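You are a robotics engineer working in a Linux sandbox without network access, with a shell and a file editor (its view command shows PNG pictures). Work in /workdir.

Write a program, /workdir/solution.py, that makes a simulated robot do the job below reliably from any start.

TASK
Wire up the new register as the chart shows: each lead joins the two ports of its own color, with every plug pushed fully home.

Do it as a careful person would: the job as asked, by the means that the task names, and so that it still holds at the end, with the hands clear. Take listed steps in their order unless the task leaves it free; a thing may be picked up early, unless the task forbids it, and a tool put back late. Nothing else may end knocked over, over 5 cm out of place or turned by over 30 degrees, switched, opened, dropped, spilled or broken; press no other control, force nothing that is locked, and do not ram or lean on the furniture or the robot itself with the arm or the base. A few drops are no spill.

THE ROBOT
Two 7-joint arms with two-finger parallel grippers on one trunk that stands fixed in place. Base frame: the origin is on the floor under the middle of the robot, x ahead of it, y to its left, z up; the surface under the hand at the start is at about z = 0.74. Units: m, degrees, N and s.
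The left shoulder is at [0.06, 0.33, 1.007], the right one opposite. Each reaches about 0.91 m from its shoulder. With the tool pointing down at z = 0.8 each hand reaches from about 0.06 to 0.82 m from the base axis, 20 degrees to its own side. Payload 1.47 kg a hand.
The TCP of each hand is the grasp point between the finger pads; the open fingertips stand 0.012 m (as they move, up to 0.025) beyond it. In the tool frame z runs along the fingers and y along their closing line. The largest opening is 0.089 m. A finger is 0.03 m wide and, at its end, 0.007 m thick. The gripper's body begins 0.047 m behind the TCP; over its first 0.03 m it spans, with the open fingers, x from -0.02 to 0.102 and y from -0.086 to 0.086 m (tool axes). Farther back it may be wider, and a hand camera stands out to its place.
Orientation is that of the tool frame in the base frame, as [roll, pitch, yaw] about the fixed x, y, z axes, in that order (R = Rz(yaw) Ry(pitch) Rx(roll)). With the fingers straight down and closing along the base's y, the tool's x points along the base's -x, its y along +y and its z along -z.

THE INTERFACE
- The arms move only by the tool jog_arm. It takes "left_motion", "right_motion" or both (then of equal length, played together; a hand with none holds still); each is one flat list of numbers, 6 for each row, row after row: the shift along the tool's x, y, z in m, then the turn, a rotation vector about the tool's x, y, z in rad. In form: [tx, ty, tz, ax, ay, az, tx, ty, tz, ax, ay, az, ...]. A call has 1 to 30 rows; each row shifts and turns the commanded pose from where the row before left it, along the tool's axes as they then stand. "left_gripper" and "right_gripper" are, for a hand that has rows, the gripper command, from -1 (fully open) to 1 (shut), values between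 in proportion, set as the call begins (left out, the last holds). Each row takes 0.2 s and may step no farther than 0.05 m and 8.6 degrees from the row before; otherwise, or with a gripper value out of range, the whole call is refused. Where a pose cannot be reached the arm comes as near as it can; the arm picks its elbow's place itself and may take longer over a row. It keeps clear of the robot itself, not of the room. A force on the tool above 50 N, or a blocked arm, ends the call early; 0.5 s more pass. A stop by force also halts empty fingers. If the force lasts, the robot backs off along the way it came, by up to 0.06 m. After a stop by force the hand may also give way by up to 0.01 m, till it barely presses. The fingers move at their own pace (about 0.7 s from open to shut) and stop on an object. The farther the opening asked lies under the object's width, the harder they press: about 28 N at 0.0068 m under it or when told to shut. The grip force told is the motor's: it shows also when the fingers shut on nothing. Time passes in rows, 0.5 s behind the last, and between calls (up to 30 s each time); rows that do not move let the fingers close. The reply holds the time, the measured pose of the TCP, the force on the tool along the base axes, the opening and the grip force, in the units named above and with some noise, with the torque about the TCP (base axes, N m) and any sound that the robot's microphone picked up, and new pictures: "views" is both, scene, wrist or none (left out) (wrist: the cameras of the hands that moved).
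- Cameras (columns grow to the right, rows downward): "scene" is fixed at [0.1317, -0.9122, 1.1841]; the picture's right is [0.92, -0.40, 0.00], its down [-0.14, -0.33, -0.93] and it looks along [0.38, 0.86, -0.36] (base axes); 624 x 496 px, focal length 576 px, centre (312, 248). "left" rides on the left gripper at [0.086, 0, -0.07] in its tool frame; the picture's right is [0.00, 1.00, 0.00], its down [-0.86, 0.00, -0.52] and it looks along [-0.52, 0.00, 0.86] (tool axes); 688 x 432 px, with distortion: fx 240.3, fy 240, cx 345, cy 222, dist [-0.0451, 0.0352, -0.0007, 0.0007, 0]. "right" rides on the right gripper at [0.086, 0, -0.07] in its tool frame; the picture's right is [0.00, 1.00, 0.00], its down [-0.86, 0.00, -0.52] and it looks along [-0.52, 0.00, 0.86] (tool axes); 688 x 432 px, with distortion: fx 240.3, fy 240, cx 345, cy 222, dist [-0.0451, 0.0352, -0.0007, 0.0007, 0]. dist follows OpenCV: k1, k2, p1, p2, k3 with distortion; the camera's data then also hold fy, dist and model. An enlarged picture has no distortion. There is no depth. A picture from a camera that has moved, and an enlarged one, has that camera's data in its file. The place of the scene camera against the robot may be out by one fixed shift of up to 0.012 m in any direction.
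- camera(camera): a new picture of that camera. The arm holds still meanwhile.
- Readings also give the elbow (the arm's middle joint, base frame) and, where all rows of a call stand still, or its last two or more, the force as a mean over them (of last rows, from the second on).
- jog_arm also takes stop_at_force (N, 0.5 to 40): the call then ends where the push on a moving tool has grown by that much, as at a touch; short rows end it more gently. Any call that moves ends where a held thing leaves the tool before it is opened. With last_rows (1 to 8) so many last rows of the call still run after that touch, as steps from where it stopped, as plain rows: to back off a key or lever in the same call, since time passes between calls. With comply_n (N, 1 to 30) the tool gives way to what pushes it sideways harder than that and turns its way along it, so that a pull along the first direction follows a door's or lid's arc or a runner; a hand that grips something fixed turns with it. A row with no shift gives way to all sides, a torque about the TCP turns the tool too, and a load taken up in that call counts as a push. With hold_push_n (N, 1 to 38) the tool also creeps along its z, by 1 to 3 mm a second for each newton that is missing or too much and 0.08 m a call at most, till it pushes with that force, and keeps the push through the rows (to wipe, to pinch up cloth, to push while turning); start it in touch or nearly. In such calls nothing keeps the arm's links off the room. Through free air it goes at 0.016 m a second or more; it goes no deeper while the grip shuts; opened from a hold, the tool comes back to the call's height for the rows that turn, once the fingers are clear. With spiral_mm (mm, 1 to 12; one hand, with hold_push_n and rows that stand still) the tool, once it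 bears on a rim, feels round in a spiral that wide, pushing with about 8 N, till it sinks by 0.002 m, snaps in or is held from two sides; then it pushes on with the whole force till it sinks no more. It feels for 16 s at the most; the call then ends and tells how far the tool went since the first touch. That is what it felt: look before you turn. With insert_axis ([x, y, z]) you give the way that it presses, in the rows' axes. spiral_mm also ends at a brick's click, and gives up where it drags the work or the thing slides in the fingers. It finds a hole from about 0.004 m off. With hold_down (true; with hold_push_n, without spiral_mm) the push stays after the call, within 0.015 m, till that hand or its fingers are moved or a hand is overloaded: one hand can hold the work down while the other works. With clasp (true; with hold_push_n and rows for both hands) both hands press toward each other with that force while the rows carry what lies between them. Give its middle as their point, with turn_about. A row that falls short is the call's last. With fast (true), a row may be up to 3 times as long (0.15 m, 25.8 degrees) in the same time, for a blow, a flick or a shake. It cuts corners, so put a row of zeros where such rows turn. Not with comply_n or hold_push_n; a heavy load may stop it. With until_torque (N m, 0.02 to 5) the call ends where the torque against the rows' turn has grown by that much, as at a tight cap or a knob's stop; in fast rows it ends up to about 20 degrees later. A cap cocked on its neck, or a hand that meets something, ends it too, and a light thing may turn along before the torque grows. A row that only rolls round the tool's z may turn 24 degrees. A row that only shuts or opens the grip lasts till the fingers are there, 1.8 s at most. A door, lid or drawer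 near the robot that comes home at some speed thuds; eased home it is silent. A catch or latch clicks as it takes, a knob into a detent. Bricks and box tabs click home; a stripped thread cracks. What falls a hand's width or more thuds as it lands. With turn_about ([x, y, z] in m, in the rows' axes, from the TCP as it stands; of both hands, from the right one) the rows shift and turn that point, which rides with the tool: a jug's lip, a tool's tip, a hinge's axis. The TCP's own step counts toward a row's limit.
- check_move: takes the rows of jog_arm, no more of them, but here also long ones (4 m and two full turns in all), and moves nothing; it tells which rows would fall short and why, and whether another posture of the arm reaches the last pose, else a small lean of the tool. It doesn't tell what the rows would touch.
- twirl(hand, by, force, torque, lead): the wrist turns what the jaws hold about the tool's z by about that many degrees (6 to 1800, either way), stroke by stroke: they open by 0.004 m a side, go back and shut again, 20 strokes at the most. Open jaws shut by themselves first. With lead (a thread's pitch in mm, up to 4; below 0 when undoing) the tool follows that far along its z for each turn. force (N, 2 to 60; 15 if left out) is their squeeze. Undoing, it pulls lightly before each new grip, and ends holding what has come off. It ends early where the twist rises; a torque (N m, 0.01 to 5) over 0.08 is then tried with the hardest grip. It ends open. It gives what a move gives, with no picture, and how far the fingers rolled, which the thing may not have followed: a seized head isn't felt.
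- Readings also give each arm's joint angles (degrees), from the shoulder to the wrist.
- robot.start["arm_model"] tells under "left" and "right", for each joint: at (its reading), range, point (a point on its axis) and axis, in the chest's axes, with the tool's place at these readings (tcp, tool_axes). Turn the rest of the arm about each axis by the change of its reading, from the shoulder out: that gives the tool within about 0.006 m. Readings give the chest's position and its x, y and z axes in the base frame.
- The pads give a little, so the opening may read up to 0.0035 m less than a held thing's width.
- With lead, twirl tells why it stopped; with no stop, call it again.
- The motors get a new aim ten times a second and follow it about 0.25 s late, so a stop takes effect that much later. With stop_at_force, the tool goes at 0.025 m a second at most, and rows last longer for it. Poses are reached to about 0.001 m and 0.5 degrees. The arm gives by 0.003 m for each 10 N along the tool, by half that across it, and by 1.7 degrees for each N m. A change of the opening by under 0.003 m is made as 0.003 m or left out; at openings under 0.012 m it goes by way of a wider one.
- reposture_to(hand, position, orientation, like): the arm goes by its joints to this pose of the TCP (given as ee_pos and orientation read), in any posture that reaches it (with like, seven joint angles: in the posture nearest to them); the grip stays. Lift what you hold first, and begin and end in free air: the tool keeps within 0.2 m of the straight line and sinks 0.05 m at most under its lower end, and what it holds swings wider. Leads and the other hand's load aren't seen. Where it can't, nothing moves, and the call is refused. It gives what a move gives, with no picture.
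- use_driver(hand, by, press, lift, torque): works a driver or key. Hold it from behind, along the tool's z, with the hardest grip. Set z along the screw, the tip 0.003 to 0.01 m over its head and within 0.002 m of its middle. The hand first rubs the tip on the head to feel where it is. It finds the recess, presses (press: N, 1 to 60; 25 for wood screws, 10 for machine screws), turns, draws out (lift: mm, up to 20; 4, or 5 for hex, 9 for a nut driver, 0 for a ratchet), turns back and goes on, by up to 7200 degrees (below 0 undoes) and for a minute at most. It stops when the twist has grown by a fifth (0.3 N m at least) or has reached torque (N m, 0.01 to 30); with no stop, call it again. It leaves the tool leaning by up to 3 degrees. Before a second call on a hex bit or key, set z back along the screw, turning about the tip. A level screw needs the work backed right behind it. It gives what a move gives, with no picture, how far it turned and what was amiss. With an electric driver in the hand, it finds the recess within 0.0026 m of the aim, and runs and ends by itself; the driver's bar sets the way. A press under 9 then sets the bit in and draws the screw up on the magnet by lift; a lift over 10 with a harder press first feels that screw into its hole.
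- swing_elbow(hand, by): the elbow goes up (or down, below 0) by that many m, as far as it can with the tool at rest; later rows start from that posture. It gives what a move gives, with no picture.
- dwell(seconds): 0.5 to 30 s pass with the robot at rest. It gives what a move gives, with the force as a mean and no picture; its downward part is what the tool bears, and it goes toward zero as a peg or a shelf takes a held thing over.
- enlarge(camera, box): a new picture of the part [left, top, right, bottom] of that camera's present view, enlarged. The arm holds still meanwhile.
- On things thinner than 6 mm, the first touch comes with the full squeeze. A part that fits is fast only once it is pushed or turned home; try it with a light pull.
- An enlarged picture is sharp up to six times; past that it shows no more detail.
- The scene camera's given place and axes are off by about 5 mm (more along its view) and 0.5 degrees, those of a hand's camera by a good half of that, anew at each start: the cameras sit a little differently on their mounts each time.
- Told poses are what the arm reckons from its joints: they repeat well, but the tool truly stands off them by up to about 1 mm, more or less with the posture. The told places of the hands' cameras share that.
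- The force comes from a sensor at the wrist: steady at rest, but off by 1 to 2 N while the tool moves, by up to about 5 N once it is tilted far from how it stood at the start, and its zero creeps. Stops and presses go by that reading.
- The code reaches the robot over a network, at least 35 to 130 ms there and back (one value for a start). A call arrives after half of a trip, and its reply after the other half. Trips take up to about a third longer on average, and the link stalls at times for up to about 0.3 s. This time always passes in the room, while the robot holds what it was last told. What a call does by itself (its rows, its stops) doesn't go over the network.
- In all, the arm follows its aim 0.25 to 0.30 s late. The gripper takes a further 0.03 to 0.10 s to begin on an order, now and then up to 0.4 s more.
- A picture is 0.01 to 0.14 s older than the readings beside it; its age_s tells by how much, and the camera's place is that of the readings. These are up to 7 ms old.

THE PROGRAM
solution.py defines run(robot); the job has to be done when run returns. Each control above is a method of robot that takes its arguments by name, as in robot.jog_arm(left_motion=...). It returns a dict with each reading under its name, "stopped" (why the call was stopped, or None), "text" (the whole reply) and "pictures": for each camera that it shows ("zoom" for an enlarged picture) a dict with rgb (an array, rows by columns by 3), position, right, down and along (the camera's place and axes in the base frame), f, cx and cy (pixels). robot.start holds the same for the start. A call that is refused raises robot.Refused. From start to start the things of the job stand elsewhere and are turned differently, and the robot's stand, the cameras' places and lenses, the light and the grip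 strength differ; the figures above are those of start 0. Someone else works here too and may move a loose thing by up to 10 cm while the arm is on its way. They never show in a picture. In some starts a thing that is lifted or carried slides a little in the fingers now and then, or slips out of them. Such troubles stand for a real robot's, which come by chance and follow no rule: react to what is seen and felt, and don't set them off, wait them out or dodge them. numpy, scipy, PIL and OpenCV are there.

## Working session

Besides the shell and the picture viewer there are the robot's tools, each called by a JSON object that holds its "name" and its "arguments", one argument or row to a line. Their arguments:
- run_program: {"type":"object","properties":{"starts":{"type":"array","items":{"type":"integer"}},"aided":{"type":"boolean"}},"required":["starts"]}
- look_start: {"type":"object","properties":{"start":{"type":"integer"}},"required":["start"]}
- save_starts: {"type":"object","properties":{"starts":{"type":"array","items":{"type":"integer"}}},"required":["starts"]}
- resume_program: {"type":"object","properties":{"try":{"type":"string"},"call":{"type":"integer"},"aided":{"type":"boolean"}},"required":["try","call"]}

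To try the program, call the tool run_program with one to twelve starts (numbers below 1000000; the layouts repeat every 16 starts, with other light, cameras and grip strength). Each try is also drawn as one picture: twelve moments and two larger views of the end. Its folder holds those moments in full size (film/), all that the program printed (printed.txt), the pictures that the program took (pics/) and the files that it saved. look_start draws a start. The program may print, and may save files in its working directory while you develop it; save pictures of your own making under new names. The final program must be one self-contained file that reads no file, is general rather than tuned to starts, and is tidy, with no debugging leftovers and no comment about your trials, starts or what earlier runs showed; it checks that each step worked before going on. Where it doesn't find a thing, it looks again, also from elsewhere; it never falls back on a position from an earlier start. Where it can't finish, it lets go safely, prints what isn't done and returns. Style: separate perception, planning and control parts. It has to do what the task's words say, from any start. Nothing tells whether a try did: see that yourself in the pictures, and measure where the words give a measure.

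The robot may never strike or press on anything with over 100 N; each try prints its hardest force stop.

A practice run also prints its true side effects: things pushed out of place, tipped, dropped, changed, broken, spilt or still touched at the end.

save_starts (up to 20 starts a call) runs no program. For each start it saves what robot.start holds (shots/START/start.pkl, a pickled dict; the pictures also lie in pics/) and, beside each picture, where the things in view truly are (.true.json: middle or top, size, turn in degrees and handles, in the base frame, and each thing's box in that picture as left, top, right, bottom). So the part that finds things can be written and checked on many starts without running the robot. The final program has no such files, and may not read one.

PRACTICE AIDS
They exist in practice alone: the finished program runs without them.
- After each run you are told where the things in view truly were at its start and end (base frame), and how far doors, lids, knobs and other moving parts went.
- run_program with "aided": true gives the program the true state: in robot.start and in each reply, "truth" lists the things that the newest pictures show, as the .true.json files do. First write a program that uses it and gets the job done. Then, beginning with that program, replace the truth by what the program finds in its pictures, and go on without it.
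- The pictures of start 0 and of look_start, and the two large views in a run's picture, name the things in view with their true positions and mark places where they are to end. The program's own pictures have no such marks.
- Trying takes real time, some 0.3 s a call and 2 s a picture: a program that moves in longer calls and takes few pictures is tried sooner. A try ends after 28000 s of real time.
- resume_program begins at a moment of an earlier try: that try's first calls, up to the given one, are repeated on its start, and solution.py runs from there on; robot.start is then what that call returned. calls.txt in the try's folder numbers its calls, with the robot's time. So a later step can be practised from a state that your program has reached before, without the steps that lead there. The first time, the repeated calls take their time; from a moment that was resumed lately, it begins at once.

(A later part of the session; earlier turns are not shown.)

```bash
cd /workdir && ls && wc -l src/*.py && cat dev/sum.sh && dev/sum.sh 026_start9 2>&1 | head -80
```

```text
dev
old
pics
runs
shots
solution.py
src
start0
  194 src/00_head.py
  133 src/10_camera.py
  141 src/20_ports.py
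  321 src/30_plugs.py
  533 src/40_plan.py
  429 src/50_control.py
 1751 total
#!/bin/bash
# one line a job
for r in "$@"; do echo "== $r: $(tail -2 /workdir/runs/$r/printed.txt | tr '\n' ' ')"; grep -E "^choose_job|^do_job|^Trace|Error" /workdir/runs/$r/log.txt | sed -E 's/^choose_job: (l|r)[a-z]+ ([a-z]+)\[[^]]*\]h-?[0-9]+([A-Z]*) (CABLE|body)[^c]*c([0-9.]+) -> ([A-Za-z]{3}).*/\1.\2\3:\4\5>\6/; s/:body[0-9.]*>Ins//; s/CABLE/C/; s/^do_job: OK.*/;/; s/^do_job: SETBACK (.{0,26}).*/!\1;/' | tr -d '\n' | sed 's/;/; /g'; echo; done
== 026_start9: Not done: the blue, orange lead(s). clock 619.7 calls 392 
r.yellow; r.red; r.green; l.white; l.green; r.white; r.red; r.yellow; l.blue:body0.00>Tow; l.blue:C0.44>Plu!it was held back on the wa; l.blue:C0.52>Plu!there is no room for the f; l.blue:C0.64>Plu!there is no room for the f; l.blue:C0.76>Plu!there is no room for the f; l.blue:C1.01>Plu!there is no room for the f; l.blue:C1.37>Plu!there is no room for the f; l.blue:C0.52>Plu!there is no room for the f; l.blue:C0.60>Plu!there is no room for the f; l.blue:C0.64>Plu!there is no room for the f; l.blue:C0.76>Plu!there is no room for the f; 
```

```bash
cd /workdir && cat src/00_head.py src/40_plan.py
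```

```text
"""Wires up the register: each lead is plugged into the two ports of its own colour.

The hand cameras are first calibrated on the robot's own fingertips and the row of ports is
surveyed. Then, plug by plug: look at the table, choose a plug, a port and a hand, pick the plug
up from above, line it up with the port in one enlarged picture and push it in till it snaps.
A plug that is covered, out of reach or badly turned is first moved to a better place.

Frames: a plug's x runs toward its tip, from the middle of its body; a port's x runs into the
device, from the middle of the hole; z is up in both. Units are m, degrees and N.
"""

import functools
import heapq
import itertools
from collections import Counter
from dataclasses import dataclass, field, replace

import cv2
import numpy as np
from scipy import ndimage
from scipy.spatial.transform import Rotation

# ----------------------------------------------------------------------------
# The things of the job and the hand
# ----------------------------------------------------------------------------


@dataclass(frozen=True)
class Shape:
    """A kind of plug: its body's section, its metal tip's length and the rim of its port."""
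    width: float
    height: float
    tip: float
    rim: tuple
    is_round: bool = False


FLAT = Shape(0.018, 0.011, 0.009, (0.0146, 0.0071))
SQUARE = Shape(0.017, 0.014, 0.013, (0.0142, 0.0104))
BARREL = Shape(0.013, 0.013, 0.0095, (0.0066, 0.0066), is_round=True)
SHAPES = {"red": FLAT, "green": FLAT, "blue": FLAT, "orange": SQUARE, "yellow": SQUARE, "white": BARREL}
HUES = {"red": (-20, 12), "orange": (12, 35), "yellow": (35, 70), "green": (95, 175), "blue": (195, 255)}

HALF_BODY = 0.016           # half the length of a plug's body
BODY_ROUNDING = 0.002
COLLAR = 0.010              # the strain relief behind the body
CABLE = 0.004               # diameter
LEAD_LENGTH = 0.47
LEG_LENGTH = 0.23           # of a folded lead, from its plugs to its bend
PATCH = (0.034, 0.026)      # the coloured field round a port

TABLE_Z = 0.74
PORT_Z = TABLE_Z + 0.0357
TABLE_DEPTH = 0.31          # from the devices' fronts to the table's edge
TABLE_HALF_LENGTH = 0.65
DEVICE_STEPS = ((0.0, 0.106), (0.032, 0.17), (0.12, 0.35))  # how far back the devices get how high

SIDES = ("left", "right")
OUTWARD = {"left": 1, "right": -1}
FULL_OPENING = 0.089
FINGER_END = 0.025          # beyond the TCP, with the fingers nearly shut
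FINGER_HALF_WIDTH = 0.015
FINGER_THICKNESS = 0.008
SHOULDERS = {side: np.array([0.06, 0.33 * OUTWARD[side], 1.007]) for side in SIDES}
CAMERA_PLACE = np.array([0.086, 0.0, -0.07])
X, Y, Z = np.eye(3)

# ----------------------------------------------------------------------------
# Geometry
# ----------------------------------------------------------------------------


def unit(vector):
    return np.asarray(vector, float) / np.linalg.norm(vector)


def turn(axis, degrees):
    return Rotation.from_euler(axis, degrees, degrees=True).as_matrix()


def wrap(degrees):
    return (degrees + 180) % 360 - 180


def azimuth(vector):
    return np.degrees(np.arctan2(vector[..., 1], vector[..., 0]))


def ramp(values, low, high):
    return np.clip((values - low) / (high - low), 0, 1)


def grid(xs, ys, z=0.0):
    """The points of a grid, shaped (len(xs), len(ys), 3)."""
    x, y = np.meshgrid(xs, ys, indexing="ij")
    return np.stack([x, y, np.full(x.shape, float(z))], -1)


@dataclass
class Pose:
    p: np.ndarray
    R: np.ndarray = field(default_factory=lambda: np.eye(3))

    def apply(self, points):
        return np.asarray(points, float) @ self.R.T + self.p

    def local(self, points):
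        return (np.asarray(points, float) - self.p) @ self.R

    def __matmul__(self, other):
        return Pose(self.apply(other.p), self.R @ other.R)

    def inverse(self):
        return Pose(-self.p @ self.R, self.R.T)

    def moved(self, shift):
        return Pose(self.p + shift, self.R)

    def ahead(self, distance):
        return self.moved(distance * self.R[:, 0])

    def at_height(self, z):
        return self.moved((z - self.p[2]) * Z)

    def turn_to(self, other):
        """The rotation vector, in this pose's axes, that leads to the other's orientation."""
        return Rotation.from_matrix(self.R.T @ other.R).as_rotvec()

    def gap_to(self, other):
        """Distance and angle to another pose."""
        return np.linalg.norm(other.p - self.p), np.degrees(np.linalg.norm(self.turn_to(other)))

    def turned(self, degrees, pivot=None):
        """This pose, turned about the vertical through itself or through a pivot."""
        R = turn("z", degrees)
        return Pose(self.p if pivot is None else pivot + R @ (self.p - pivot), R @ self.R)

    def toward(self, other, share):
        """The pose this share of the way to another."""
        return Pose(self.p + share * (other.p - self.p), self.R @ Rotation.from_rotvec(share * self.turn_to(other)).as_matrix())

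    @property
    def yaw(self):
        return azimuth(self.R[:, 0])


def subdivide(path, step, angle):
    """The path with poses put in between, none farther from the last than this step and angle."""
    poses = [path[0]]
    for start, end in zip(path, path[1:]):
        distance, degrees = start.gap_to(end)
        count = int(max(1, np.ceil(distance / step), np.ceil(degrees / angle)))
        poses += [start.toward(end, number / count) for number in range(1, count + 1)]
    return poses


@dataclass(eq=False)
class Port:
    colour: str
    pose: Pose
    filled: bool = False

    @property
    def seat(self):
        """The pose of a plug that is fully home."""
        return self.pose.ahead(-HALF_BODY)


@dataclass(eq=False)
class Plug:
    """A plug that lies on the table. `cable` follows its cable from the collar on, as far as it shows.

    Of a hidden plug only the cable shows, and its pose is a guess.
    """
    colour: str
    pose: Pose
    on_side: bool = False
    table: "TableMap" = None
    cable: np.ndarray = None
    is_hidden: bool = False

    @property
    def section(self):
        """Width and height as it lies."""
        shape = SHAPES[self.colour]
        return (shape.height, shape.width) if self.on_side else (shape.width, shape.height)


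class Setback(Exception):
    """A step did not work; the plug is laid down and the table is looked at anew."""


class LiesOnItsSide(Setback):
    """The plug has to be rolled over before it can go into its port."""


# ----------------------------------------------------------------------------
# Planning: poses and paths of the hand
# ----------------------------------------------------------------------------

DOWN = np.diag([-1.0, 1.0, -1.0])   # fingers down, the camera behind them
HOVER = 0.065                       # the height of the last look and of carrying
LANE = 0.10                         # this far from the devices the hand can turn freely
HIGH_CARRY = 0.22                   # a lead's second plug goes this high, so that its loop sweeps nothing
TOW = (0.22, 0.06, 0.28)            # the far end of a tow: before, beyond and above the port
STAND_OFF = 0.030                   # how far before its seat a plug is lined up
DRAW = 0.05                         # how far a plug is pulled out by its cable before it is lifted
GRIP_SETBACK = 0.005                # the fingers' middle behind that of the body
SPARE_OPENING = 0.010


def camera_pose(place, heading, tilt):
    """The tool's pose that puts its camera at this place. A tilt above zero lets it look farther ahead."""
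    R = turn("z", heading) @ turn("y", -tilt) @ DOWN
    return Pose(np.asarray(place) - R @ CAMERA_PLACE, R)


def overview_pose(row, side, shift=(0.0, 0.0)):
    """The pose from which a hand sees its half of the table, with its wrist in the middle of its range."""
    place = row.apply([shift[0] - 0.135, OUTWARD[side] * (0.27 + shift[1]), 0.36])
    return camera_pose(place, row.yaw + 180, -16)


def parking_pose(side):
    return Pose(SHOULDERS[side] + (0.26, 0.17 * OUTWARD[side], 0), turn("z", 180) @ DOWN)


def hand_points(opening):
    """The hand's outermost points, in the tool's frame; the first four are the fingers' ends."""
    finger, knuckle = opening / 2 + FINGER_THICKNESS, 0.054 + 0.36 * opening
    corners = [(0.015, finger, FINGER_END), (-0.015, finger, FINGER_END), (0.02, knuckle, -0.045),
               (-0.02, knuckle, -0.045), (-0.02, knuckle, -0.075), (0.02, knuckle, -0.075), (-0.038, 0.04, -0.077),
               (-0.053, 0.03, -0.083), (-0.053, 0.03, -0.12), (0.11, 0.03, -0.06), (0.11, 0.03, -0.11)]
    return np.array([(x, sign * y, z) for x, y, z in corners for sign in (1, -1)])


def is_clear(row, tool, opening):
    """Whether the hand keeps off the devices and their feet."""
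    depth, _, height = row.local(tool.apply(hand_points(opening))).T
    in_device = [(depth > back - 0.005) & (height < top + 0.003) for back, top in DEVICE_STEPS]
    return not np.any(in_device) and np.all(depth[:4] < -0.014)


def is_over_table(row, place):
    x, y, _ = row.local(place)
    return x > -TABLE_DEPTH - 0.005 and abs(y) < TABLE_HALF_LENGTH - 0.01


def resting_on_table(tool, opening, rise):
    """This pose, raised or lowered till the hand's lowest point is so far over the table."""
    return tool.moved((TABLE_Z + rise - tool.apply(hand_points(opening))[:, 2].min()) * Z)


def in_lane(row, tool, distance=LANE):
    """This pose, drawn back from the devices to at least that distance."""
    return tool.moved(-max(row.local(tool.p)[0] + distance, 0) * row.R[:, 0])


def swing(start, end, degrees, pivot=None):
    """Poses from start to end that turn the way round that is nearest to so many degrees.

    They lie on a straight line or, with a pivot that they pass on the inside of the turn, on an arc about it.
    """
    degrees += wrap(end.yaw - start.yaw - degrees)
    shares = np.linspace(0, 1, 6)[1:]
    places = start.p + shares[:, None] * (end.p - start.p)
    if pivot is not None:
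        first, last = (complex(*(pose.p - pivot)[:2]) for pose in (start, end))
        arc = np.angle(last / first)
        if arc * degrees > 0:
            spokes = (abs(first) + shares * (abs(last) - abs(first))) * np.exp(1j * (np.angle(first) + shares * arc))
            places[:, :2] = pivot[:2] + np.c_[spokes.real, spokes.imag]
    return [Pose(place, end.turned((share - 1) * degrees).R) for place, share in zip(places, shares)]


@dataclass
class Grip:
    """Where and how the hand takes a plug or, if `piece` holds some of its points, a cable."""
    spot: Pose                  # its x runs along the plug or the cable, toward the tip
    width: float
    piece: np.ndarray = None
    way: float = 0.0            # along the cable, from the plug's collar
    tilt: float = 0.0           # the hand leans back by this much
    is_reversed: bool = False   # the camera is on the tip's side
    rise: float = 0.0005        # of the fingers' ends over the table
    cost: float = 0.0

    @property
    def is_on_cable(self):
        return self.piece is not None

    @property
    def opening(self):
        return self.width + SPARE_OPENING

    @property
    def tool(self):
        R = self.spot.R @ turn("z", 180 * self.is_reversed) @ turn("y", -self.tilt) @ DOWN
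        return resting_on_table(Pose(self.spot.p - (FINGER_END - 0.004) * R[:, 2], R), self.opening, self.rise)

    def is_near(self, other):
        return self.is_on_cable == other.is_on_cable and np.linalg.norm(self.spot.p - other.spot.p) < 0.012


@dataclass
class PlugMove:
    """A plug's way from `start` to a better place on the table. The other jobs are variations of it."""
    plug: Plug
    grip: Grip
    start: Pose
    target: Pose
    carrying_turn: float
    side: str = None
    reaching_turn: float = 0.0  # of the hand, from the overview to the grip
    cost: float = 0.0
    pivot: np.ndarray = None    # the lead's bend, which stays put if the plug goes round it
    rise: float = 0.0           # of the way, over the usual height of carrying

    @property
    def held(self):
        """What is carried, in the tool's frame."""
        return self.grip.tool.inverse() @ self.start

    def approach_path(self, row, start):
        """From high over the table to the hover over the grip."""
        hover = self.grip.tool.moved(HOVER * Z)
        return swing(start, in_lane(row, hover.moved(0.04 * Z), 0.14), self.reaching_turn) + [hover]

    def lifting_path(self, start):
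        """From the grip to the height of carrying. A cable is first pulled back, to get its plug free."""
        if not self.grip.is_on_cable:
            return [start.moved(HOVER * Z)]
        drawn = start.moved(0.01 * Z - DRAW * self.grip.spot.R[:, 0])
        return [start.moved(0.008 * Z), drawn, drawn.moved(0.02 * Z)]

    def carrying_path(self, row, lifted, end):
        """Over the other leads and down."""
        above = end.at_height(max(lifted.p[2], end.p[2]))
        first, last = in_lane(row, lifted), in_lane(row, above)
        across = [first, *(in_lane(row, pose) for pose in swing(first, last, self.carrying_turn, self.pivot))]
        return [*(pose.moved(self.rise * Z) for pose in across), last, above, end]

    def end_pose(self, held):
        return resting_on_table(self.target @ held.inverse(), self.grip.opening, max(self.grip.rise, 0) / 4 + 0.002)

    def farthest_pose(self, end):
        return end

    def key_poses(self):
        """The poses that ask most of the arm, each with the turn that is made from the grip on."""
        return [(self.grip.tool, 0), (self.end_pose(self.held), self.carrying_turn)]

    def whole_path(self, row, start):
        """The whole way, with some turn to spare at the grip and at the target."""
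        tool, end = self.grip.tool, self.end_pose(self.held)
        lifting, spare = self.lifting_path(tool), 4 * np.sign(self.reaching_turn + np.array([0, self.carrying_turn]))
        return [*self.approach_path(row, start), tool.turned(spare[0]), *lifting,
                *self.carrying_path(row, lifting[-1], end), self.farthest_pose(end).turned(spare[1])]


@dataclass
class Insertion(PlugMove):
    """A plug's way into its port."""
    port: Port = None

    def end_pose(self, held):
        return self.target.ahead(-STAND_OFF) @ held.inverse()

    def farthest_pose(self, end):
        return end.moved((STAND_OFF + 0.015) * self.target.R[:, 0])


@dataclass
class Tow(Insertion):
    """The way of a stray lead's first plug: up and past its port, to draw the whole lead out from under the others."""

    def turning_point(self, end):
        outward = np.sign(self.carrying_side)
        place = self.port.pose.apply([-TOW[0], outward * TOW[1], TOW[2]])
        return Pose(place, end.turned(60 * outward).R), 60 * outward

    @property
    def carrying_side(self):
        return self.port.pose.local(self.start.p)[1] * -1

    def carrying_path(self, row, lifted, end):
        far, turned = self.turning_point(end)
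        first, above = in_lane(row, lifted), end.at_height(lifted.p[2])
< truncated lines 389-431 >
...----------------------------
# Planning: grips
# ----------------------------------------------------------------------------

ROLL = 52               # a plug that is laid down at this lean falls off its side
BLOCKED = 2.0           # a grip that costs this much for what lies in its way is not tried


def obstruction(plug, grip):
    """The cost of what lies where the fingers come down, and across what they are to grip."""
    table, spot = plug.table, grip.spot.at_height(TABLE_Z)
    foreign = table.others[plug.colour]
    along = np.arange(-FINGER_HALF_WIDTH, FINGER_HALF_WIDTH + 0.004, 0.002)
    beside = np.arange(grip.width / 2 + 0.002, grip.opening / 2 + FINGER_THICKNESS, 0.0015)
    if grip.is_on_cable:
        between, in_the_way = grid(along, np.linspace(-0.5, 0.5, 6) * grip.width, CABLE), table.clutter
    else:
        between = grid(along, np.linspace(-0.3, 0.3, 4) * grip.width, plug.section[1])
        in_the_way = np.where(table.body_mask(plug.pose, plug.section, 0.002), foreign, table.clutter)
    under_fingers = table.at(in_the_way, spot.apply(grid(along, np.r_[beside, -beside], CABLE / 2)))
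    across = table.at(foreign, spot.apply(between))
    overhung = table.overhung(spot.apply(grid(along, np.linspace(-1, 1, 21) * beside[-1])), plug.colour)
    return 6 * np.mean(under_fingers > 0.5) + 25 * np.mean(across > 0.5) + 25 * overhung


def body_grip(plug, **style):
    return Grip(plug.pose.ahead(-GRIP_SETBACK), SHAPES[plug.colour].width, **style)


def cable_grips(cable, index, cost):
    """The two grips at a point of a cable, wide enough for its bend there."""
    bend = (sag(cable, index, 2) + sag(cable, index, 3)) / 2
    grip = Grip(cable_pose(cable, index).moved(bend / 2), CABLE + 0.003 + np.linalg.norm(bend),
                cable[max(index - 6, 0):index + 7], index * CABLE_STEP, rise=-0.0015, cost=cost)
    return [grip, replace(grip, is_reversed=True)]


def inserting_grips(plug):
    return [] if plug.is_hidden else [body_grip(plug, tilt=5), body_grip(plug, tilt=13, cost=0.4)]


def rolling_grips(plug):
    return [body_grip(plug, is_reversed=is_reversed, rise=0.008) for is_reversed in (False, True)]


def moving_grips(plug):
    grips = [] if plug.is_hidden else [body_grip(plug), body_grip(plug, is_reversed=True, cost=0.2)]
    for index in (4, 6, 8, 11, 14, 18, 22, 27, 32):
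        if index + 3 < len(plug.cable):
            grips += cable_grips(plug.cable, index, 0.2 + 0.04 * index)
    return grips


def usable(row, plug, grips):
    """Those of the grips that the hand has room for, with the cost of what lies in their way."""
    for grip in grips:
        tool = grip.tool
        has_room = all(is_clear(row, tool.moved(rise * Z), grip.opening) for rise in (0, 0.03, HOVER))
        if has_room and is_over_table(row, grip.spot.p) and (cost := obstruction(plug, grip)) < BLOCKED:
            yield replace(grip, cost=grip.cost + cost)


# ----------------------------------------------------------------------------
# Planning: places
# ----------------------------------------------------------------------------

def mate_of(thing, things):
    return next((other for other in things if other.colour == thing.colour and other is not thing), None)


def of_colour(things, colour):
    return [thing for thing in things if thing.colour == colour]


def port_side(port, ports):
    """1 for the left one of a colour's two ports, -1 for the right one."""
    return 1 if port.pose.p[1] > mate_of(port, ports).pose.p[1] else -1


def end_side(plug, plugs):
    """1 if the plug is the left end of its lead's loop, looking the way that it points, else -1."""
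    def leftness(end, other):
        headings = np.unwrap(azimuth(np.diff(end.cable, axis=0)), period=360)
        bend = np.clip((headings[-1] - headings[0]) / 150, -1, 1) if len(headings) else 0
        return bend - (np.clip(end.pose.local(other.pose.p)[1] / 0.03, -1, 1) if other else 0)

    mate = mate_of(plug, plugs)
    return 1 if leftness(plug, mate) > (leftness(mate, plug) if mate else 0) else -1


def outwardness(row, port):
    return abs(row.local(port.pose.p)[1])


def lies_astray(row, plug, ports):
    """Whether a lead lies on the other half of the table than its ports."""
    middle = np.mean([port.pose.p for port in of_colour(ports, plug.colour)], axis=0)
    return np.sign(row.local(middle)[1]) * row.local(bend_of(plug))[1] < -0.1


def turn_into(port, ports, pose):
    """The turn that lines a plug up with its port and leaves the lead in a plain loop."""
    bias = 45 * port_side(port, ports)
    return -(wrap(pose.yaw - port.pose.yaw - bias) + bias)


def insertion(plug, grip, port, ports, kind=Insertion):
    """A lead's first plug goes low round the bend, and its second one as high as the cable lets it."""
    job = kind(plug, grip, plug.pose, port.seat, turn_into(port, ports, plug.pose), port=port)
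    anchor = mate_of(port, ports)
    if not anchor.filled:
        return replace(job, pivot=bend_of(plug) if len(plug.cable) > 30 else None)
    span = max(np.linalg.norm(place - anchor.pose.p) for place in (plug.pose.p, port.pose.ahead(-LANE).p))
    height = np.sqrt(max((0.8 * LEAD_LENGTH) ** 2 - span ** 2, 0))
    return replace(job, rise=np.clip(height, HOVER, HIGH_CARRY) - HOVER)


def cable_course(plug, port, ports):
    """Points along the line on which a lead will roughly lie once this plug is in its port."""
    anchor = mate_of(port, ports)
    corners = [port.pose.p, port.pose.ahead(-0.07).p, bend_of(plug)]
    if anchor.filled:
        half_span = np.linalg.norm(port.pose.p - anchor.pose.p) / 2
        reach = 0.04 + np.sqrt(max((LEAD_LENGTH / 2 - 0.015) ** 2 - half_span ** 2, 0))
        corners[2:] = [port.pose.toward(anchor.pose, 0.5).ahead(-reach).p, anchor.pose.ahead(-0.07).p]
    return np.vstack([np.linspace(start, end, 20) for start, end in zip(corners, corners[1:])])


def crowding(place, course):
    """From 1 for a plug right under a cable's course to 0 for one well off it."""
    return np.exp(-(np.linalg.norm((course - place)[:, :2], axis=1).min() / 0.035) ** 2)


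def has_slack(job, anchor):
    """Whether a lead, which may have a plug in this port, is long enough for a move."""
    if not anchor.filled or not job.grip.is_on_cable:
        return True
    collar, grip = anchor.seat.ahead(-HALF_BODY - COLLAR).p, job.grip
    length = LEAD_LENGTH - 0.05 - grip.way
    ends = grip.spot.ahead(-DRAW), job.target @ job.start.inverse() @ grip.spot
    return all(np.linalg.norm(end.p - collar) < max(length, np.linalg.norm(grip.spot.p - collar)) for end in ends)


def resting_places(row, plug, port, ports, tables):
    """Free places near a plug, from which a hand could plug it in: (that job, the turn to get there)."""
    anchor, whole_turn = mate_of(port, ports), turn_into(port, ports, plug.pose)
    around = grid(np.arange(-0.04, 0.036, 0.004), np.arange(-0.028, 0.0281, 0.004))
    _, across, height = row.local(plug.pose.p)
    places = []
    for x, y in itertools.product(np.arange(-0.24, -0.089, 0.025), across + np.arange(-0.21, 0.211, 0.03)):
        spot = row.apply([x, y, height])
        table, distance = nearest_table(tables, spot), np.linalg.norm(spot - plug.pose.p)
        if abs(y) > TABLE_HALF_LENGTH - 0.07 or anchor.filled and np.linalg.norm(spot - anchor.pose.p) > 0.8 * LEAD_LENGTH:
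            continue
        for turned in np.array([0, 0.4, 0.7, 1]) * whole_turn:
            pose = Pose(spot, plug.pose.turned(turned).R)
            if distance > 0.03 or abs(turned) > 30 or plug.on_side:
                clutter = table.at(table.others[plug.colour], pose.apply(around)).mean()
                places.append((12 * clutter + 5 * distance + abs(turned) / 300 + 5 * max(0, x + 0.125), pose, turned))
    ranked = []
    for cost, pose, turned in sorted(places, key=lambda place: place[0]):
        moved = replace(plug, pose=pose, cable=plug.cable[:0])
        for job in itertools.islice(with_hands(row, insertion(moved, body_grip(moved, tilt=5), port, ports)), 1):
            ranked.append((cost + job.cost, job, turned))
        if len(ranked) == 60:
            break
    return [(job, turned) for _, job, turned in sorted(ranked, key=lambda entry: entry[0])]


# ----------------------------------------------------------------------------
# Planning: what to do next
# ----------------------------------------------------------------------------

class Planner:
    """Chooses jobs, and remembers what went wrong. `is_possible` tells whether an arm can follow a job's path.

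    Jobs are offered as options (cost, jobs), to which each job adds its own cost. The cheapest possible one is done.
    """

    MOVING_COST = 1.3

    def __init__(self, row, ports, is_possible):
        self.row, self.ports, self.is_possible = row, ports, is_possible
        self.failed, self.on_their_sides, self.strays = [], [], set()
        self.detours, self.rolls = Counter(), Counter()

    def note(self, job, setback):
        colour = job.plug.colour
        if setback:
            self.failed.append(job)
        if isinstance(setback, LiesOnItsSide):
            self.on_their_sides.append(job.plug)
        elif job.plug.on_side:
            self.rolls[colour] += 1
        elif setback or not isinstance(job, Insertion):
            self.detours[colour] += 1

    def is_begun(self, colour):
        return any(port.filled for port in of_colour(self.ports, colour))

    def needs_towing(self, colour):
        return colour in self.strays and not self.is_begun(colour)

    def port_for(self, plug, plugs):
        """The port that is left; else for a stray lead the outer one; else the one on the plug's side of the loop."""
        free = [port for port in of_colour(self.ports, plug.colour) if not port.filled]
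        if plug.colour in self.strays:
            return max(free, key=lambda port: outwardness(self.row, port))
        return max(free, key=lambda port: port_side(port, self.ports) * end_side(plug, plugs))

    def failure_cost(self, grip):
        return 1.2 * sum(old.grip.is_near(grip) for old in self.failed)

    def inserting_options(self, plug, port):
        kind = Tow if self.needs_towing(plug.colour) else Insertion
        for grip in usable(self.row, plug, inserting_grips(plug)):
            for job in with_hands(self.row, insertion(plug, grip, port, self.ports, kind)):
                failures = sum(getattr(old, "port", None) is port and old.side == job.side for old in self.failed)
                yield grip.cost + self.failure_cost(grip) + 0.2 * failures, [job]

    def moving_options(self, plug, port, tables):
        @functools.cache
        def places():
            reachable = (place for place in resting_places(self.row, plug, port, self.ports, tables)[:12]
                         if self.is_possible(place[0]))
            return list(itertools.islice(reachable, 3))

        def jobs(grip):
            roll = ROLL * port_side(port, self.ports) * (-1) ** self.rolls[plug.colour] if plug.on_side else 0
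            for number, (following, turned) in enumerate(places()):
                target = following.start @ Pose(np.zeros(3), turn("x", roll))
                for job in with_hands(self.row, PlugMove(plug, grip, plug.pose, target, turned)):
                    if has_slack(job, mate_of(port, self.ports)):
                        yield replace(job, cost=0.3 * job.cost + 0.2 * number)

        for grip in usable(self.row, plug, rolling_grips(plug) if plug.on_side else moving_grips(plug)):
            yield self.MOVING_COST + grip.cost + self.failure_cost(grip) * (not plug.on_side), jobs(grip)

    def hauling_options(self, plug, port):
        for grip in usable(self.row, plug, moving_grips(plug)):
            _, y, height = self.row.local(grip.spot.p)
            toward = self.row.local(mate_of(port, self.ports).pose.p)[1] - y
            for share in (0.5, 0.2, 0.8):
                target = Pose(self.row.apply([-0.13, y + share * toward, height]), grip.spot.R)
                yield grip.cost + self.failure_cost(grip), with_hands(self.row, Haul(plug, grip, grip.spot, target, 0))

    def order_cost(self, plug, port, plugs):
        """What speaks against taking this plug next.

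        A lead with one plug in cannot slide off the table, so first plugs go first, into the outer ports. Second plugs
        follow from the back to the front. Stray leads come last, each one whole: they have to be drawn out from under
        the others, which hold still for that once they are plugged in.
        """
        cost = 0.4 * self.detours[plug.colour]
        if plug.colour in self.strays:
            return cost + 12 * self.needs_towing(plug.colour)
        course, depth = cable_course(plug, port, self.ports), -self.row.local(plug.pose.p)[0]
        cost += 2 * sum(crowding(other.pose.p, course) for other in plugs
                        if other is not plug and other.colour not in self.strays)
        cost += min(100 * covered_length(plug), 1)
        if self.is_begun(plug.colour):
            return cost + 3 + 8 * depth
        is_inner = outwardness(self.row, port) < outwardness(self.row, mate_of(port, self.ports))
        return cost + 2 * is_inner - 3 * depth

    def options(self, plug, plugs, tables):
        plug.on_side = any(old.colour == plug.colour and np.linalg.norm(old.pose.p - plug.pose.p) < 0.012
                           for old in self.on_their_sides)
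        port = self.port_for(plug, plugs)
        if plug.is_hidden and not is_over_table(self.row, plug.pose.ahead(0.03).p):
            options = self.hauling_options(plug, port)
        else:
            options = [*self.moving_options(plug, port, tables), *(() if plug.on_side else self.inserting_options(plug, port))]
        order_cost = self.order_cost(plug, port, plugs)
        return [(order_cost + cost, jobs) for cost, jobs in options]

    def cheapest(self, options):
        """The cheapest job that is possible. Of those that are much alike, only a few are tried."""
        numbers, tried = itertools.count(), Counter()
        heap = sorted((cost, next(numbers), jobs) for cost, jobs in options)
        while heap:
            cost, _, entry = heapq.heappop(heap)
            if not isinstance(entry, PlugMove):
                for job in entry:
                    heapq.heappush(heap, (cost + job.cost, next(numbers), job))
                continue
            kind = entry.plug.colour, entry.side, entry.reaching_turn > 0, *np.round(entry.target.p / 0.05)
            tried[kind] += 1
            if tried[kind] <= 2 and self.is_possible(entry):
                return entry
        return None

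    def choose(self, plugs, tables):
        """The next job, or None."""
        self.strays |= {plug.colour for plug in plugs
                        if not self.is_begun(plug.colour) and lies_astray(self.row, plug, self.ports)}
        return self.cheapest(option for plug in plugs for option in self.options(plug, plugs, tables))
```

```bash
cd /workdir && sed -n 190,240p src/40_plan.py; cat src/50_control.py
```

```text
        return self.port.pose.local(self.start.p)[1] * -1

    def carrying_path(self, row, lifted, end):
        far, turned = self.turning_point(end)
        first, above = in_lane(row, lifted), end.at_height(lifted.p[2])
        return [first, *swing(first, far, self.carrying_turn + turned), *swing(far, in_lane(row, above), -turned), above, end]

    def key_poses(self):
        far, turned = self.turning_point(self.end_pose(self.held))
        return [(far, self.carrying_turn + turned), *super().key_poses()]


@dataclass
class Haul(PlugMove):
    """The way of a cable whose plug hangs over the table's edge: up and in, far enough to bring the plug onto the table."""

    def lifting_path(self, start):
        return [start.moved(0.008 * Z), start.moved(0.04 * Z)]

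    def carrying_path(self, row, lifted, end):
        return [end.moved(HIGH_CARRY * Z), end]


def stretch(side, tool):
    """How near a pose is to the end of the arm's reach; from 1 on it is beyond it."""
    return max(0, (np.linalg.norm(tool.p - 0.25 * tool.R[:, 2] - SHOULDERS[side]) - 0.60) / 0.15)


def strain(side, tool, turned):
    """The same, for the arm's reach and the wrist's range, if the hand has turned so far from the overview."""
    wrist = abs(azimuth(tool.p - 0.25 * tool.R[:, 2] - SHOULDERS[side]) - 12 * OUTWARD[side] - turned)
    return max(stretch(side, tool), (wrist - 165) / 75)


def with_hands(row, job):
    """A job as either hand could do it, the easiest way first, but for what is plainly out of reach."""
    poses, jobs = job.key_poses(), []
    nearest = wrap(job.grip.tool.yaw - row.yaw)
    for side, reaching in itertools.product(SIDES, (nearest, nearest - np.copysign(360, nearest))):
        effort = max(strain(side, pose, reaching + turned) for pose, turned in poses)
        if effort < 1:
            cost = effort + 10 * max(effort - 0.7, 0) + abs(reaching) / 1000
            jobs.append(replace(job, side=side, reaching_turn=reaching, cost=cost))
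    if jobs and is_clear(row, poses[-1][0], job.grip.opening):
        yield from sorted(jobs, key=lambda job: job.cost)


# ----------------------------------------------------------------------------
# Planning: grips
# ----------------------------------------------------------------------------



# ----------------------------------------------------------------------------
# Control: the arms
# ----------------------------------------------------------------------------

def rows_along(path):
    return [np.r_[start.local(end.p), start.turn_to(end)] for start, end in zip(path, path[1:])]


def motions(rows):
    """The arguments for these rows of each hand, filled up to one length."""
    count = max(map(len, rows.values()))
    return {f"{side}_motion": np.vstack([*own, np.zeros((count - len(own), 6))]).ravel().tolist()
            for side, own in rows.items()}


class Arms:
    """Both arms, with the latest readings."""

    def __init__(self, robot):
        self.robot, self.readings = robot, robot.start
        self.arm = {side: Arm(self, side) for side in SIDES}

    def jog(self, rows, opening=None, **options):
        """Plays rows, given by side. Returns whether they all ran."""
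        grippers = {} if opening is None else {f"{side}_gripper": 1 - 2 * opening[side] / FULL_OPENING for side in opening}
        for first in range(0, max(map(len, rows.values())), 30):
            part = {side: own[first:first + 30] for side, own in rows.items()}
            self.readings = self.robot.jog_arm(**motions(part), **grippers, **options)
            if self.readings["stopped"]:
                return False
        return True

    def follow(self, paths, opening=None, pace=1.0, **options):
        rows = {side: rows_along(subdivide([self.arm[side].pose, *path], 0.046 * pace, 8.2 * pace))
                for side, path in paths.items()}
        return self.jog(rows, opening, **options)

    def can_follow(self, paths):
        rows = {side: rows_along([self.arm[side].pose, *path]) for side, path in paths.items()}
        try:
            return "fall short" not in self.robot.check_move(**motions(rows))["text"]
        except self.robot.Refused:
            return False


class Arm:
    """One arm, with its gripper and its camera."""

    def __init__(self, arms, side):
        self.arms, self.side = arms, side
        self.lens, self.lens_pose = View(arms.readings["pictures"][side]), self.pose
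        self.shift, self.gains = np.zeros(3), np.ones(3)
        self.wrist_sense = np.sign(arms.readings["arm_model"][side]["axis"][-1][2])
        self.easy_posture = None

    def read(self, name):
        return np.array(self.arms.readings[f"{self.side}_{name}"], float)

    @property
    def pose(self):
        return Pose(self.read("ee_pos"), turn("xyz", self.read("orientation")))

    @property
    def force(self):
        return self.read("wrist_force")

    @property
    def width(self):
        return float(self.read("gripper_width"))

    @property
    def heard_snap(self):
        return "snap" in self.arms.readings.get("heard", "")

    @property
    def unwinding(self):
        """The turn about the vertical that brings the wrist to the middle of its range."""
        return -self.wrist_sense * self.read("joint angles")[-1]

    def follow(self, path, opening=None, **options):
        return self.arms.follow({self.side: path}, None if opening is None else {self.side: opening}, **options)

    def feel_along(self, path, force):
        """Follows a path till a force of this size stops the hand and stays. Returns whether it got to the end."""
        rest, width = self.force, self.width
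        poses = subdivide([self.pose, *path], 0.045, 8)[1:]
        for _ in range(4):
            if self.follow(poses, stop_at_force=force):
                return True
            gaps = [np.dot(self.pose.gap_to(pose), (1, 0.002)) for pose in poses]
            if np.linalg.norm(self.force - rest) > 0.5 * force or self.width < width - 0.002 or gaps[-1] < 0.0025:
                break
            poses = poses[min(np.argmin(gaps) + 1, len(poses) - 1):]
        return False

    def nudge(self, shift, rotation=np.zeros(3), **options):
        """Moves the arm's aim by one small step, given in the base's axes."""
        R = self.pose.R
        return self.arms.jog({self.side: [np.r_[shift @ R, rotation @ R]]}, **options)

    def set_opening(self, opening):
        self.arms.jog({self.side: [np.zeros(6)] * 2}, {self.side: opening})

    def view(self, picture):
        return View(picture, self.shift, self.gains)

    def picture(self):
        return self.arms.robot.camera(camera=self.side)["pictures"][self.side]

    def enlarged(self, points):
        """An enlarged picture that takes in these points."""
        pixels = self.lens.project(self.lens_pose.apply(self.pose.local(points.reshape(-1, 3))))
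        pixels = np.clip(pixels, 0, self.lens.rgb.shape[1::-1])
        box = np.r_[np.floor(pixels.min(0)), np.ceil(pixels.max(0))].astype(int).tolist()
        return self.arms.robot.enlarge(camera=self.side, box=box)["pictures"]["zoom"]


# ----------------------------------------------------------------------------
# Control: looking
# ----------------------------------------------------------------------------

WIDE_OPEN = {side: FULL_OPENING for side in SIDES}


def calibrate(arms):
    """Finds each camera's colour cast and true place from its open fingers, seen against the table."""
    pending = set(SIDES)
    for x, y in ((0.30, 0.22), (0.24, 0.12), (0.36, 0.32), (0.28, 0.40)):
        arms.follow({side: [camera_pose((x, y * OUTWARD[side], TABLE_Z + 0.34), 0, -12)] for side in SIDES}, WIDE_OPEN)
        for arm in [arms.arm[side] for side in SIDES if side in pending]:
            picture = arm.enlarged(arm.pose.apply([(0.045, 0.07, 0.03), (-0.025, -0.06, 0.0), (0.045, -0.07, 0.03),
                                                   (-0.025, 0.06, 0.0)]))
            shift = camera_shift(picture, arm.pose, arm.width)
            if shift is not None:
                arm.shift, arm.gains = shift, colour_gains(picture)
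                pending.remove(arm.side)
        if not pending:
            return


def survey(arms):
    """Looks at the devices' fronts from more and more places till all ports are found. Returns them and their row."""
    views, found = [], None
    for x, left, right in ((0.30, 0.22, -0.32), (0.36, 0.05, -0.48), (0.36, 0.36, -0.14), (0.26, 0.14, -0.24)):
        places = {"left": (x, left, TABLE_Z + 0.31), "right": (x, right, TABLE_Z + 0.31)}
        arms.follow({side: [camera_pose(place, 0, 20)] for side, place in places.items()})
        views += [arm.view(arm.picture()) for arm in arms.arm.values()]
        found = find_ports(views)
        if found and len(found[0]) == 2 * len(SHAPES):
            break
    return found


def look_over_table(arms, row, ports, shift):
    """Brings both hands to their overviews, in their usual postures, and maps the table."""
    goals = {side: overview_pose(row, side, shift) for side in SIDES}
    paths = {}
    for side, arm in arms.arm.items():
        drawn_back = in_lane(row, arm.pose.at_height(max(arm.pose.p[2], TABLE_Z + 0.13)), 0.14)
        paths[side] = [drawn_back, *swing(drawn_back, goals[side], arm.unwinding)]
    arms.follow(paths, WIDE_OPEN)
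    for side, arm in arms.arm.items():
        joints = arm.read("joint angles")
        distance, degrees = arm.pose.gap_to(goals[side])
        if arm.easy_posture is None:
            arm.easy_posture = joints
        if distance > 0.02 or degrees > 8 or np.abs(joints - arm.easy_posture).max() > 30:
            orientation = Rotation.from_matrix(goals[side].R).as_euler("xyz", degrees=True)
            try:
                arms.readings = arms.robot.reposture_to(hand=side, position=goals[side].p.tolist(),
                                                        orientation=orientation.tolist(), like=arm.easy_posture.tolist())
            except arms.robot.Refused:
                arm.follow([goals[side]])
    return map_table([arm.view(arm.picture()) for arm in arms.arm.values()], row, ports)


def look_at_grip(arm, row, ports, job):
    """The job, with its plug and its grip as the hand that hovers over them sees them."""
    plug, grip = job.plug, job.grip
    table = TableMap(arm.view(arm.enlarged(grip.spot.apply(grid((-0.055, 0.055), (-0.05, 0.05))))), row, ports)
    if grip.is_on_cable:
        shift = piece_shift(table, plug.colour, grip.piece)
        if shift is not None:
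            return replace(job, plug=replace(plug, table=table), start=job.start.moved(shift),
                           grip=replace(grip, spot=grip.spot.moved(shift), piece=grip.piece + shift))
    else:
        for seen in sorted(find_plugs([table], plug.colour, 2), key=lambda seen: seen.pose.gap_to(plug.pose)):
            if np.all(np.less(seen.pose.gap_to(plug.pose), (0.02, 25))):
                return replace(job, plug=replace(seen, on_side=plug.on_side), start=seen.pose,
                               grip=replace(grip, spot=body_grip(seen).spot))
    raise Setback("it is no longer where it lay")


def home_in(arm, row, ports, job):
    """Looks and shifts till the hand is right over the grip, and checks that the fingers have room."""
    for _ in range(3):
        aim, job = job.grip.spot, look_at_grip(arm, row, ports, job)
        grip = job.grip
        if not is_clear(row, grip.tool.moved(-0.003 * row.R[:, 0]), grip.opening):
            break
        if abs(aim.local(grip.spot.p)[1]) > 0.007:
            arm.follow([grip.tool.moved(HOVER * Z)])
            continue
        in_the_way = obstruction(job.plug, grip)
        if in_the_way > 1.5 * BLOCKED:
            break
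        if in_the_way > 0.25 and not grip.is_on_cable:
            grip.rise = max(grip.rise, CABLE + 0.0005)
        return job
    raise Setback("there is no room for the fingers")


def look_at_port(arm, port, held):
    """Measures the port and the plug that is held before it. Returns the plug's pose in the tool's frame, or None."""
    expected = arm.pose @ held
    area = np.vstack([expected.apply(body_corners((0.024, 0.02), -0.005)), port.pose.apply([(0, 0, 0.02)])])
    view = arm.view(arm.enlarged(area))
    plug = measure_held_plug(view, port.colour, expected)
    port.pose = measure_port(view, port, SHAPES[port.colour].width) or port.pose
    return plug and arm.pose.inverse() @ plug


# ----------------------------------------------------------------------------
# Control: picking up, laying down and plugging in
# ----------------------------------------------------------------------------

TOUCH = 4.0             # ends a descent
SNAG = 6.0              # ends a carry
RIM_PUSH = 15.0         # a plug that has not begun to slide in by then stands on the rim
HARDEST_PUSH = 40.0
AIMS = ((0, 0.0012), (0, 0.003), (0.0013, 0.0012), (-0.0013, 0.0012), (0, -0.0012))  # high, as a push sags the arm
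GIVE = np.array([0.0004, 0.00025, 0.00025])  # of the arm, in m per N: along a push and across it


def other_side(side):
    return SIDES[1 - SIDES.index(side)]


def hover(arms, row, job):
    """Brings the hand over the grip, while the other hand makes way."""
    arm, idle = arms.arm[job.side], other_side(job.side)
    path = job.approach_path(row, arm.pose)
    arms.follow({job.side: path, idle: [parking_pose(idle)]}, {job.side: job.grip.opening})
    if arm.pose.gap_to(path[-1])[0] > 0.01:
        raise Setback("the hand did not get over it")


def take_hold(arm, job):
    """Comes down, shuts the fingers and checks by their width what they hold. Returns its pose in the tool's frame."""
    grip, shape = job.grip, SHAPES[job.plug.colour]
    arm.follow([grip.tool.moved(0.035 * Z)])
    if not arm.feel_along([grip.tool], TOUCH) and not grip.is_on_cable:
        arm.nudge(0.0005 * Z)
    if arm.pose.p[2] - replace(grip, rise=0).tool.p[2] > (0.002 if grip.is_on_cable else max(grip.rise, CABLE) + 0.002):
        raise Setback("a finger came down on something")
    arm.set_opening(0)
    is_exact = isinstance(job, Insertion)
    if is_exact and not shape.is_round and abs(arm.width - shape.height) < 0.001:
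        raise LiesOnItsSide("the plug lies on its side")
    if grip.is_on_cable:
        is_held = 0.001 < arm.width < CABLE + 0.002
    else:
        is_held = abs(arm.width - shape.width) < 0.0006 if is_exact else arm.width > shape.height - 0.002
    if not is_held:
        raise Setback("the fingers did not get a clean hold")
    return Pose((arm.pose.inverse() @ job.start).p * (1, 0, 1), job.held.R) if is_exact else job.held


def carry(arm, row, job, held):
    width, start, end = arm.width, arm.pose, job.end_pose(held)
    if arm.feel_along(job.lifting_path(start), SNAG):
        arm.feel_along(job.carrying_path(row, arm.pose, end), SNAG)
    if arm.width < width - 0.002:
        raise Setback("it slipped out of the fingers")
    if arm.pose.gap_to(end)[0] > 0.01:
        raise Setback("it was held back on the way")


def lay_down(arm, row):
    """Lowers what the hand holds to the table, well before the devices."""
    arm.feel_along([in_lane(row, arm.pose, 0.11)], SNAG)
    arm.feel_along([resting_on_table(arm.pose, arm.width + SPARE_OPENING, 0.005)], TOUCH)


def let_go(arm):
    """Opens the fingers, a little for a plug and more for a cable, and draws them straight off."""
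    arm.set_opening(max(arm.width + SPARE_OPENING, 0.028 * (arm.width < 2 * CABLE)))
    arm.feel_along([arm.pose.moved(-0.035 * arm.pose.R[:, 2])], 2 * SNAG)


def get_clear(arm, row):
    """Rises till no cable can hang on a finger unfelt. One that does is given slack and stripped off on the table."""
    for _ in range(4):
        low, rest = in_lane(row, arm.pose), arm.force
        if arm.feel_along([low, low.at_height(TABLE_Z + 0.28)], TOUCH):
            return
        pull = unit((arm.force - rest) * (1, 1, 0) + 1e-6 * row.R[:, 0])
        low = resting_on_table(in_lane(row, low.moved(0.04 * pull)), arm.width, 0.002)
        arm.feel_along([low], 2 * SNAG)
        arm.set_opening(0.05 if arm.width < 0.04 else 0.015)


def tip_in_port(arm, port, held):
    """Where the held plug's tip is, in the port's frame, and the turn that would line the plug up."""
    plug = arm.pose @ held
    tip = port.pose.local(plug.ahead(HALF_BODY + SHAPES[port.colour].tip).p)
    return tip, plug.R @ plug.turn_to(port.pose)


def line_up(arm, port, held):
    """Brings the tip to just before the hole in ever shorter steps, each of which takes out the last one's miss."""
    for gap in (0.007, 0.003):
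        arm.follow([port.seat.ahead(-SHAPES[port.colour].tip - gap) @ held.inverse()], stop_at_force=TOUCH)


def push_home(arm, port, held):
    """Pushes step by step, giving way sideways. Returns whether the plug snapped in."""
    rest, touched = arm.force, None
    for _ in range(45):
        tip, rotation = tip_in_port(arm, port, held)
        force = (arm.force - rest) @ port.pose.R
        if touched is None and -force[0] > 2.5:
            touched = tip[0]
        if -force[0] > HARDEST_PUSH or -force[0] > RIM_PUSH and tip[0] < touched + 0.001:
            break
        if tip[0] - (touched or 0) > SHAPES[port.colour].tip + 0.005:
            break
        step = -0.7 * tip if touched is None else 0.00012 * force
        step[0] = 0.0015 if touched is None else 0.002
        arm.nudge(port.pose.R @ step, 0.5 * rotation)
        if arm.heard_snap:
            arm.nudge(0.002 * port.pose.R[:, 0])
            unload(arm, rest)
            return True
    unload(arm, rest)
    return False


def unload(arm, rest):
    """Takes the arm's aim back till the hand hardly presses."""
    for _ in range(4):
        force = arm.force - rest
        if np.linalg.norm(force) < 4:
            return
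        arm.nudge(GIVE * force)


def plug_in(arm, port, held):
    """Tries one aim after the other, as long as the plug lies straight in the fingers."""
    for across, up in AIMS:
        seen = look_at_port(arm, port, held)
        held, aim = seen or held, replace(port, pose=port.pose @ Pose(np.array([0, across, up])))
        line_up(arm, aim, held)
        if push_home(arm, aim, held):
            port.filled = True
            return
        arm.follow([port.seat.ahead(-STAND_OFF) @ held.inverse()])
        if not seen:
            break
    raise Setback("the plug did not go in")


def do_job(arms, row, ports, job):
    arm = arms.arm[job.side]
    hover(arms, row, job)
    job = home_in(arm, row, ports, job)
    try:
        held = take_hold(arm, job)
    except Setback:
        let_go(arm)
        raise
    try:
        carry(arm, row, job, held)
        if isinstance(job, Insertion):
            plug_in(arm, job.port, held)
    except Setback:
        if arm.width > 0.001:
            lay_down(arm, row)
        let_go(arm)
        get_clear(arm, row)
        raise
    let_go(arm)
    if job.grip.is_on_cable:
        get_clear(arm, row)


# ----------------------------------------------------------------------------
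# The whole job
# ----------------------------------------------------------------------------

MOST_ROUNDS = 45
OTHER_OVERVIEWS = ((0.0, 0.0), (-0.05, -0.10), (0.02, 0.12), (-0.09, 0.04))


def wire_up(arms, row, ports):
    """Plugs in lead after lead, till the pictures show a plug in every port or nothing more can be done."""
    def is_possible(job):
        idle = other_side(job.side)
        return arms.can_follow({job.side: job.whole_path(row, arms.arm[job.side].pose), idle: [parking_pose(idle)]})

    planner, fruitless = Planner(row, ports, is_possible), 0
    for _ in range(MOST_ROUNDS):
        tables = look_over_table(arms, row, ports, OTHER_OVERVIEWS[fruitless])
        if all(port.filled for port in ports):
            return
        job = planner.choose(loose_plugs(tables, ports), tables)
        fruitless = 0 if job else fruitless + 1
        if fruitless == len(OTHER_OVERVIEWS):
            return
        if job:
            try:
                do_job(arms, row, ports, job)
                planner.note(job, None)
            except Setback as setback:
                print(f"{job.plug.colour} lead: {setback}; looking again.")
                planner.note(job, setback)


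def run(robot):
    arms = Arms(robot)
    calibrate(arms)
    ports, row = survey(arms) or ([], None)
    ports = [port for port in ports if mate_of(port, ports)]
    if ports:
        wire_up(arms, row, ports)
    undone = [colour for colour in SHAPES if sum(port.filled for port in ports if port.colour == colour) < 2]
    print(f"Not done: the {', '.join(undone)} lead(s)." if undone else "All leads are plugged in.")
```

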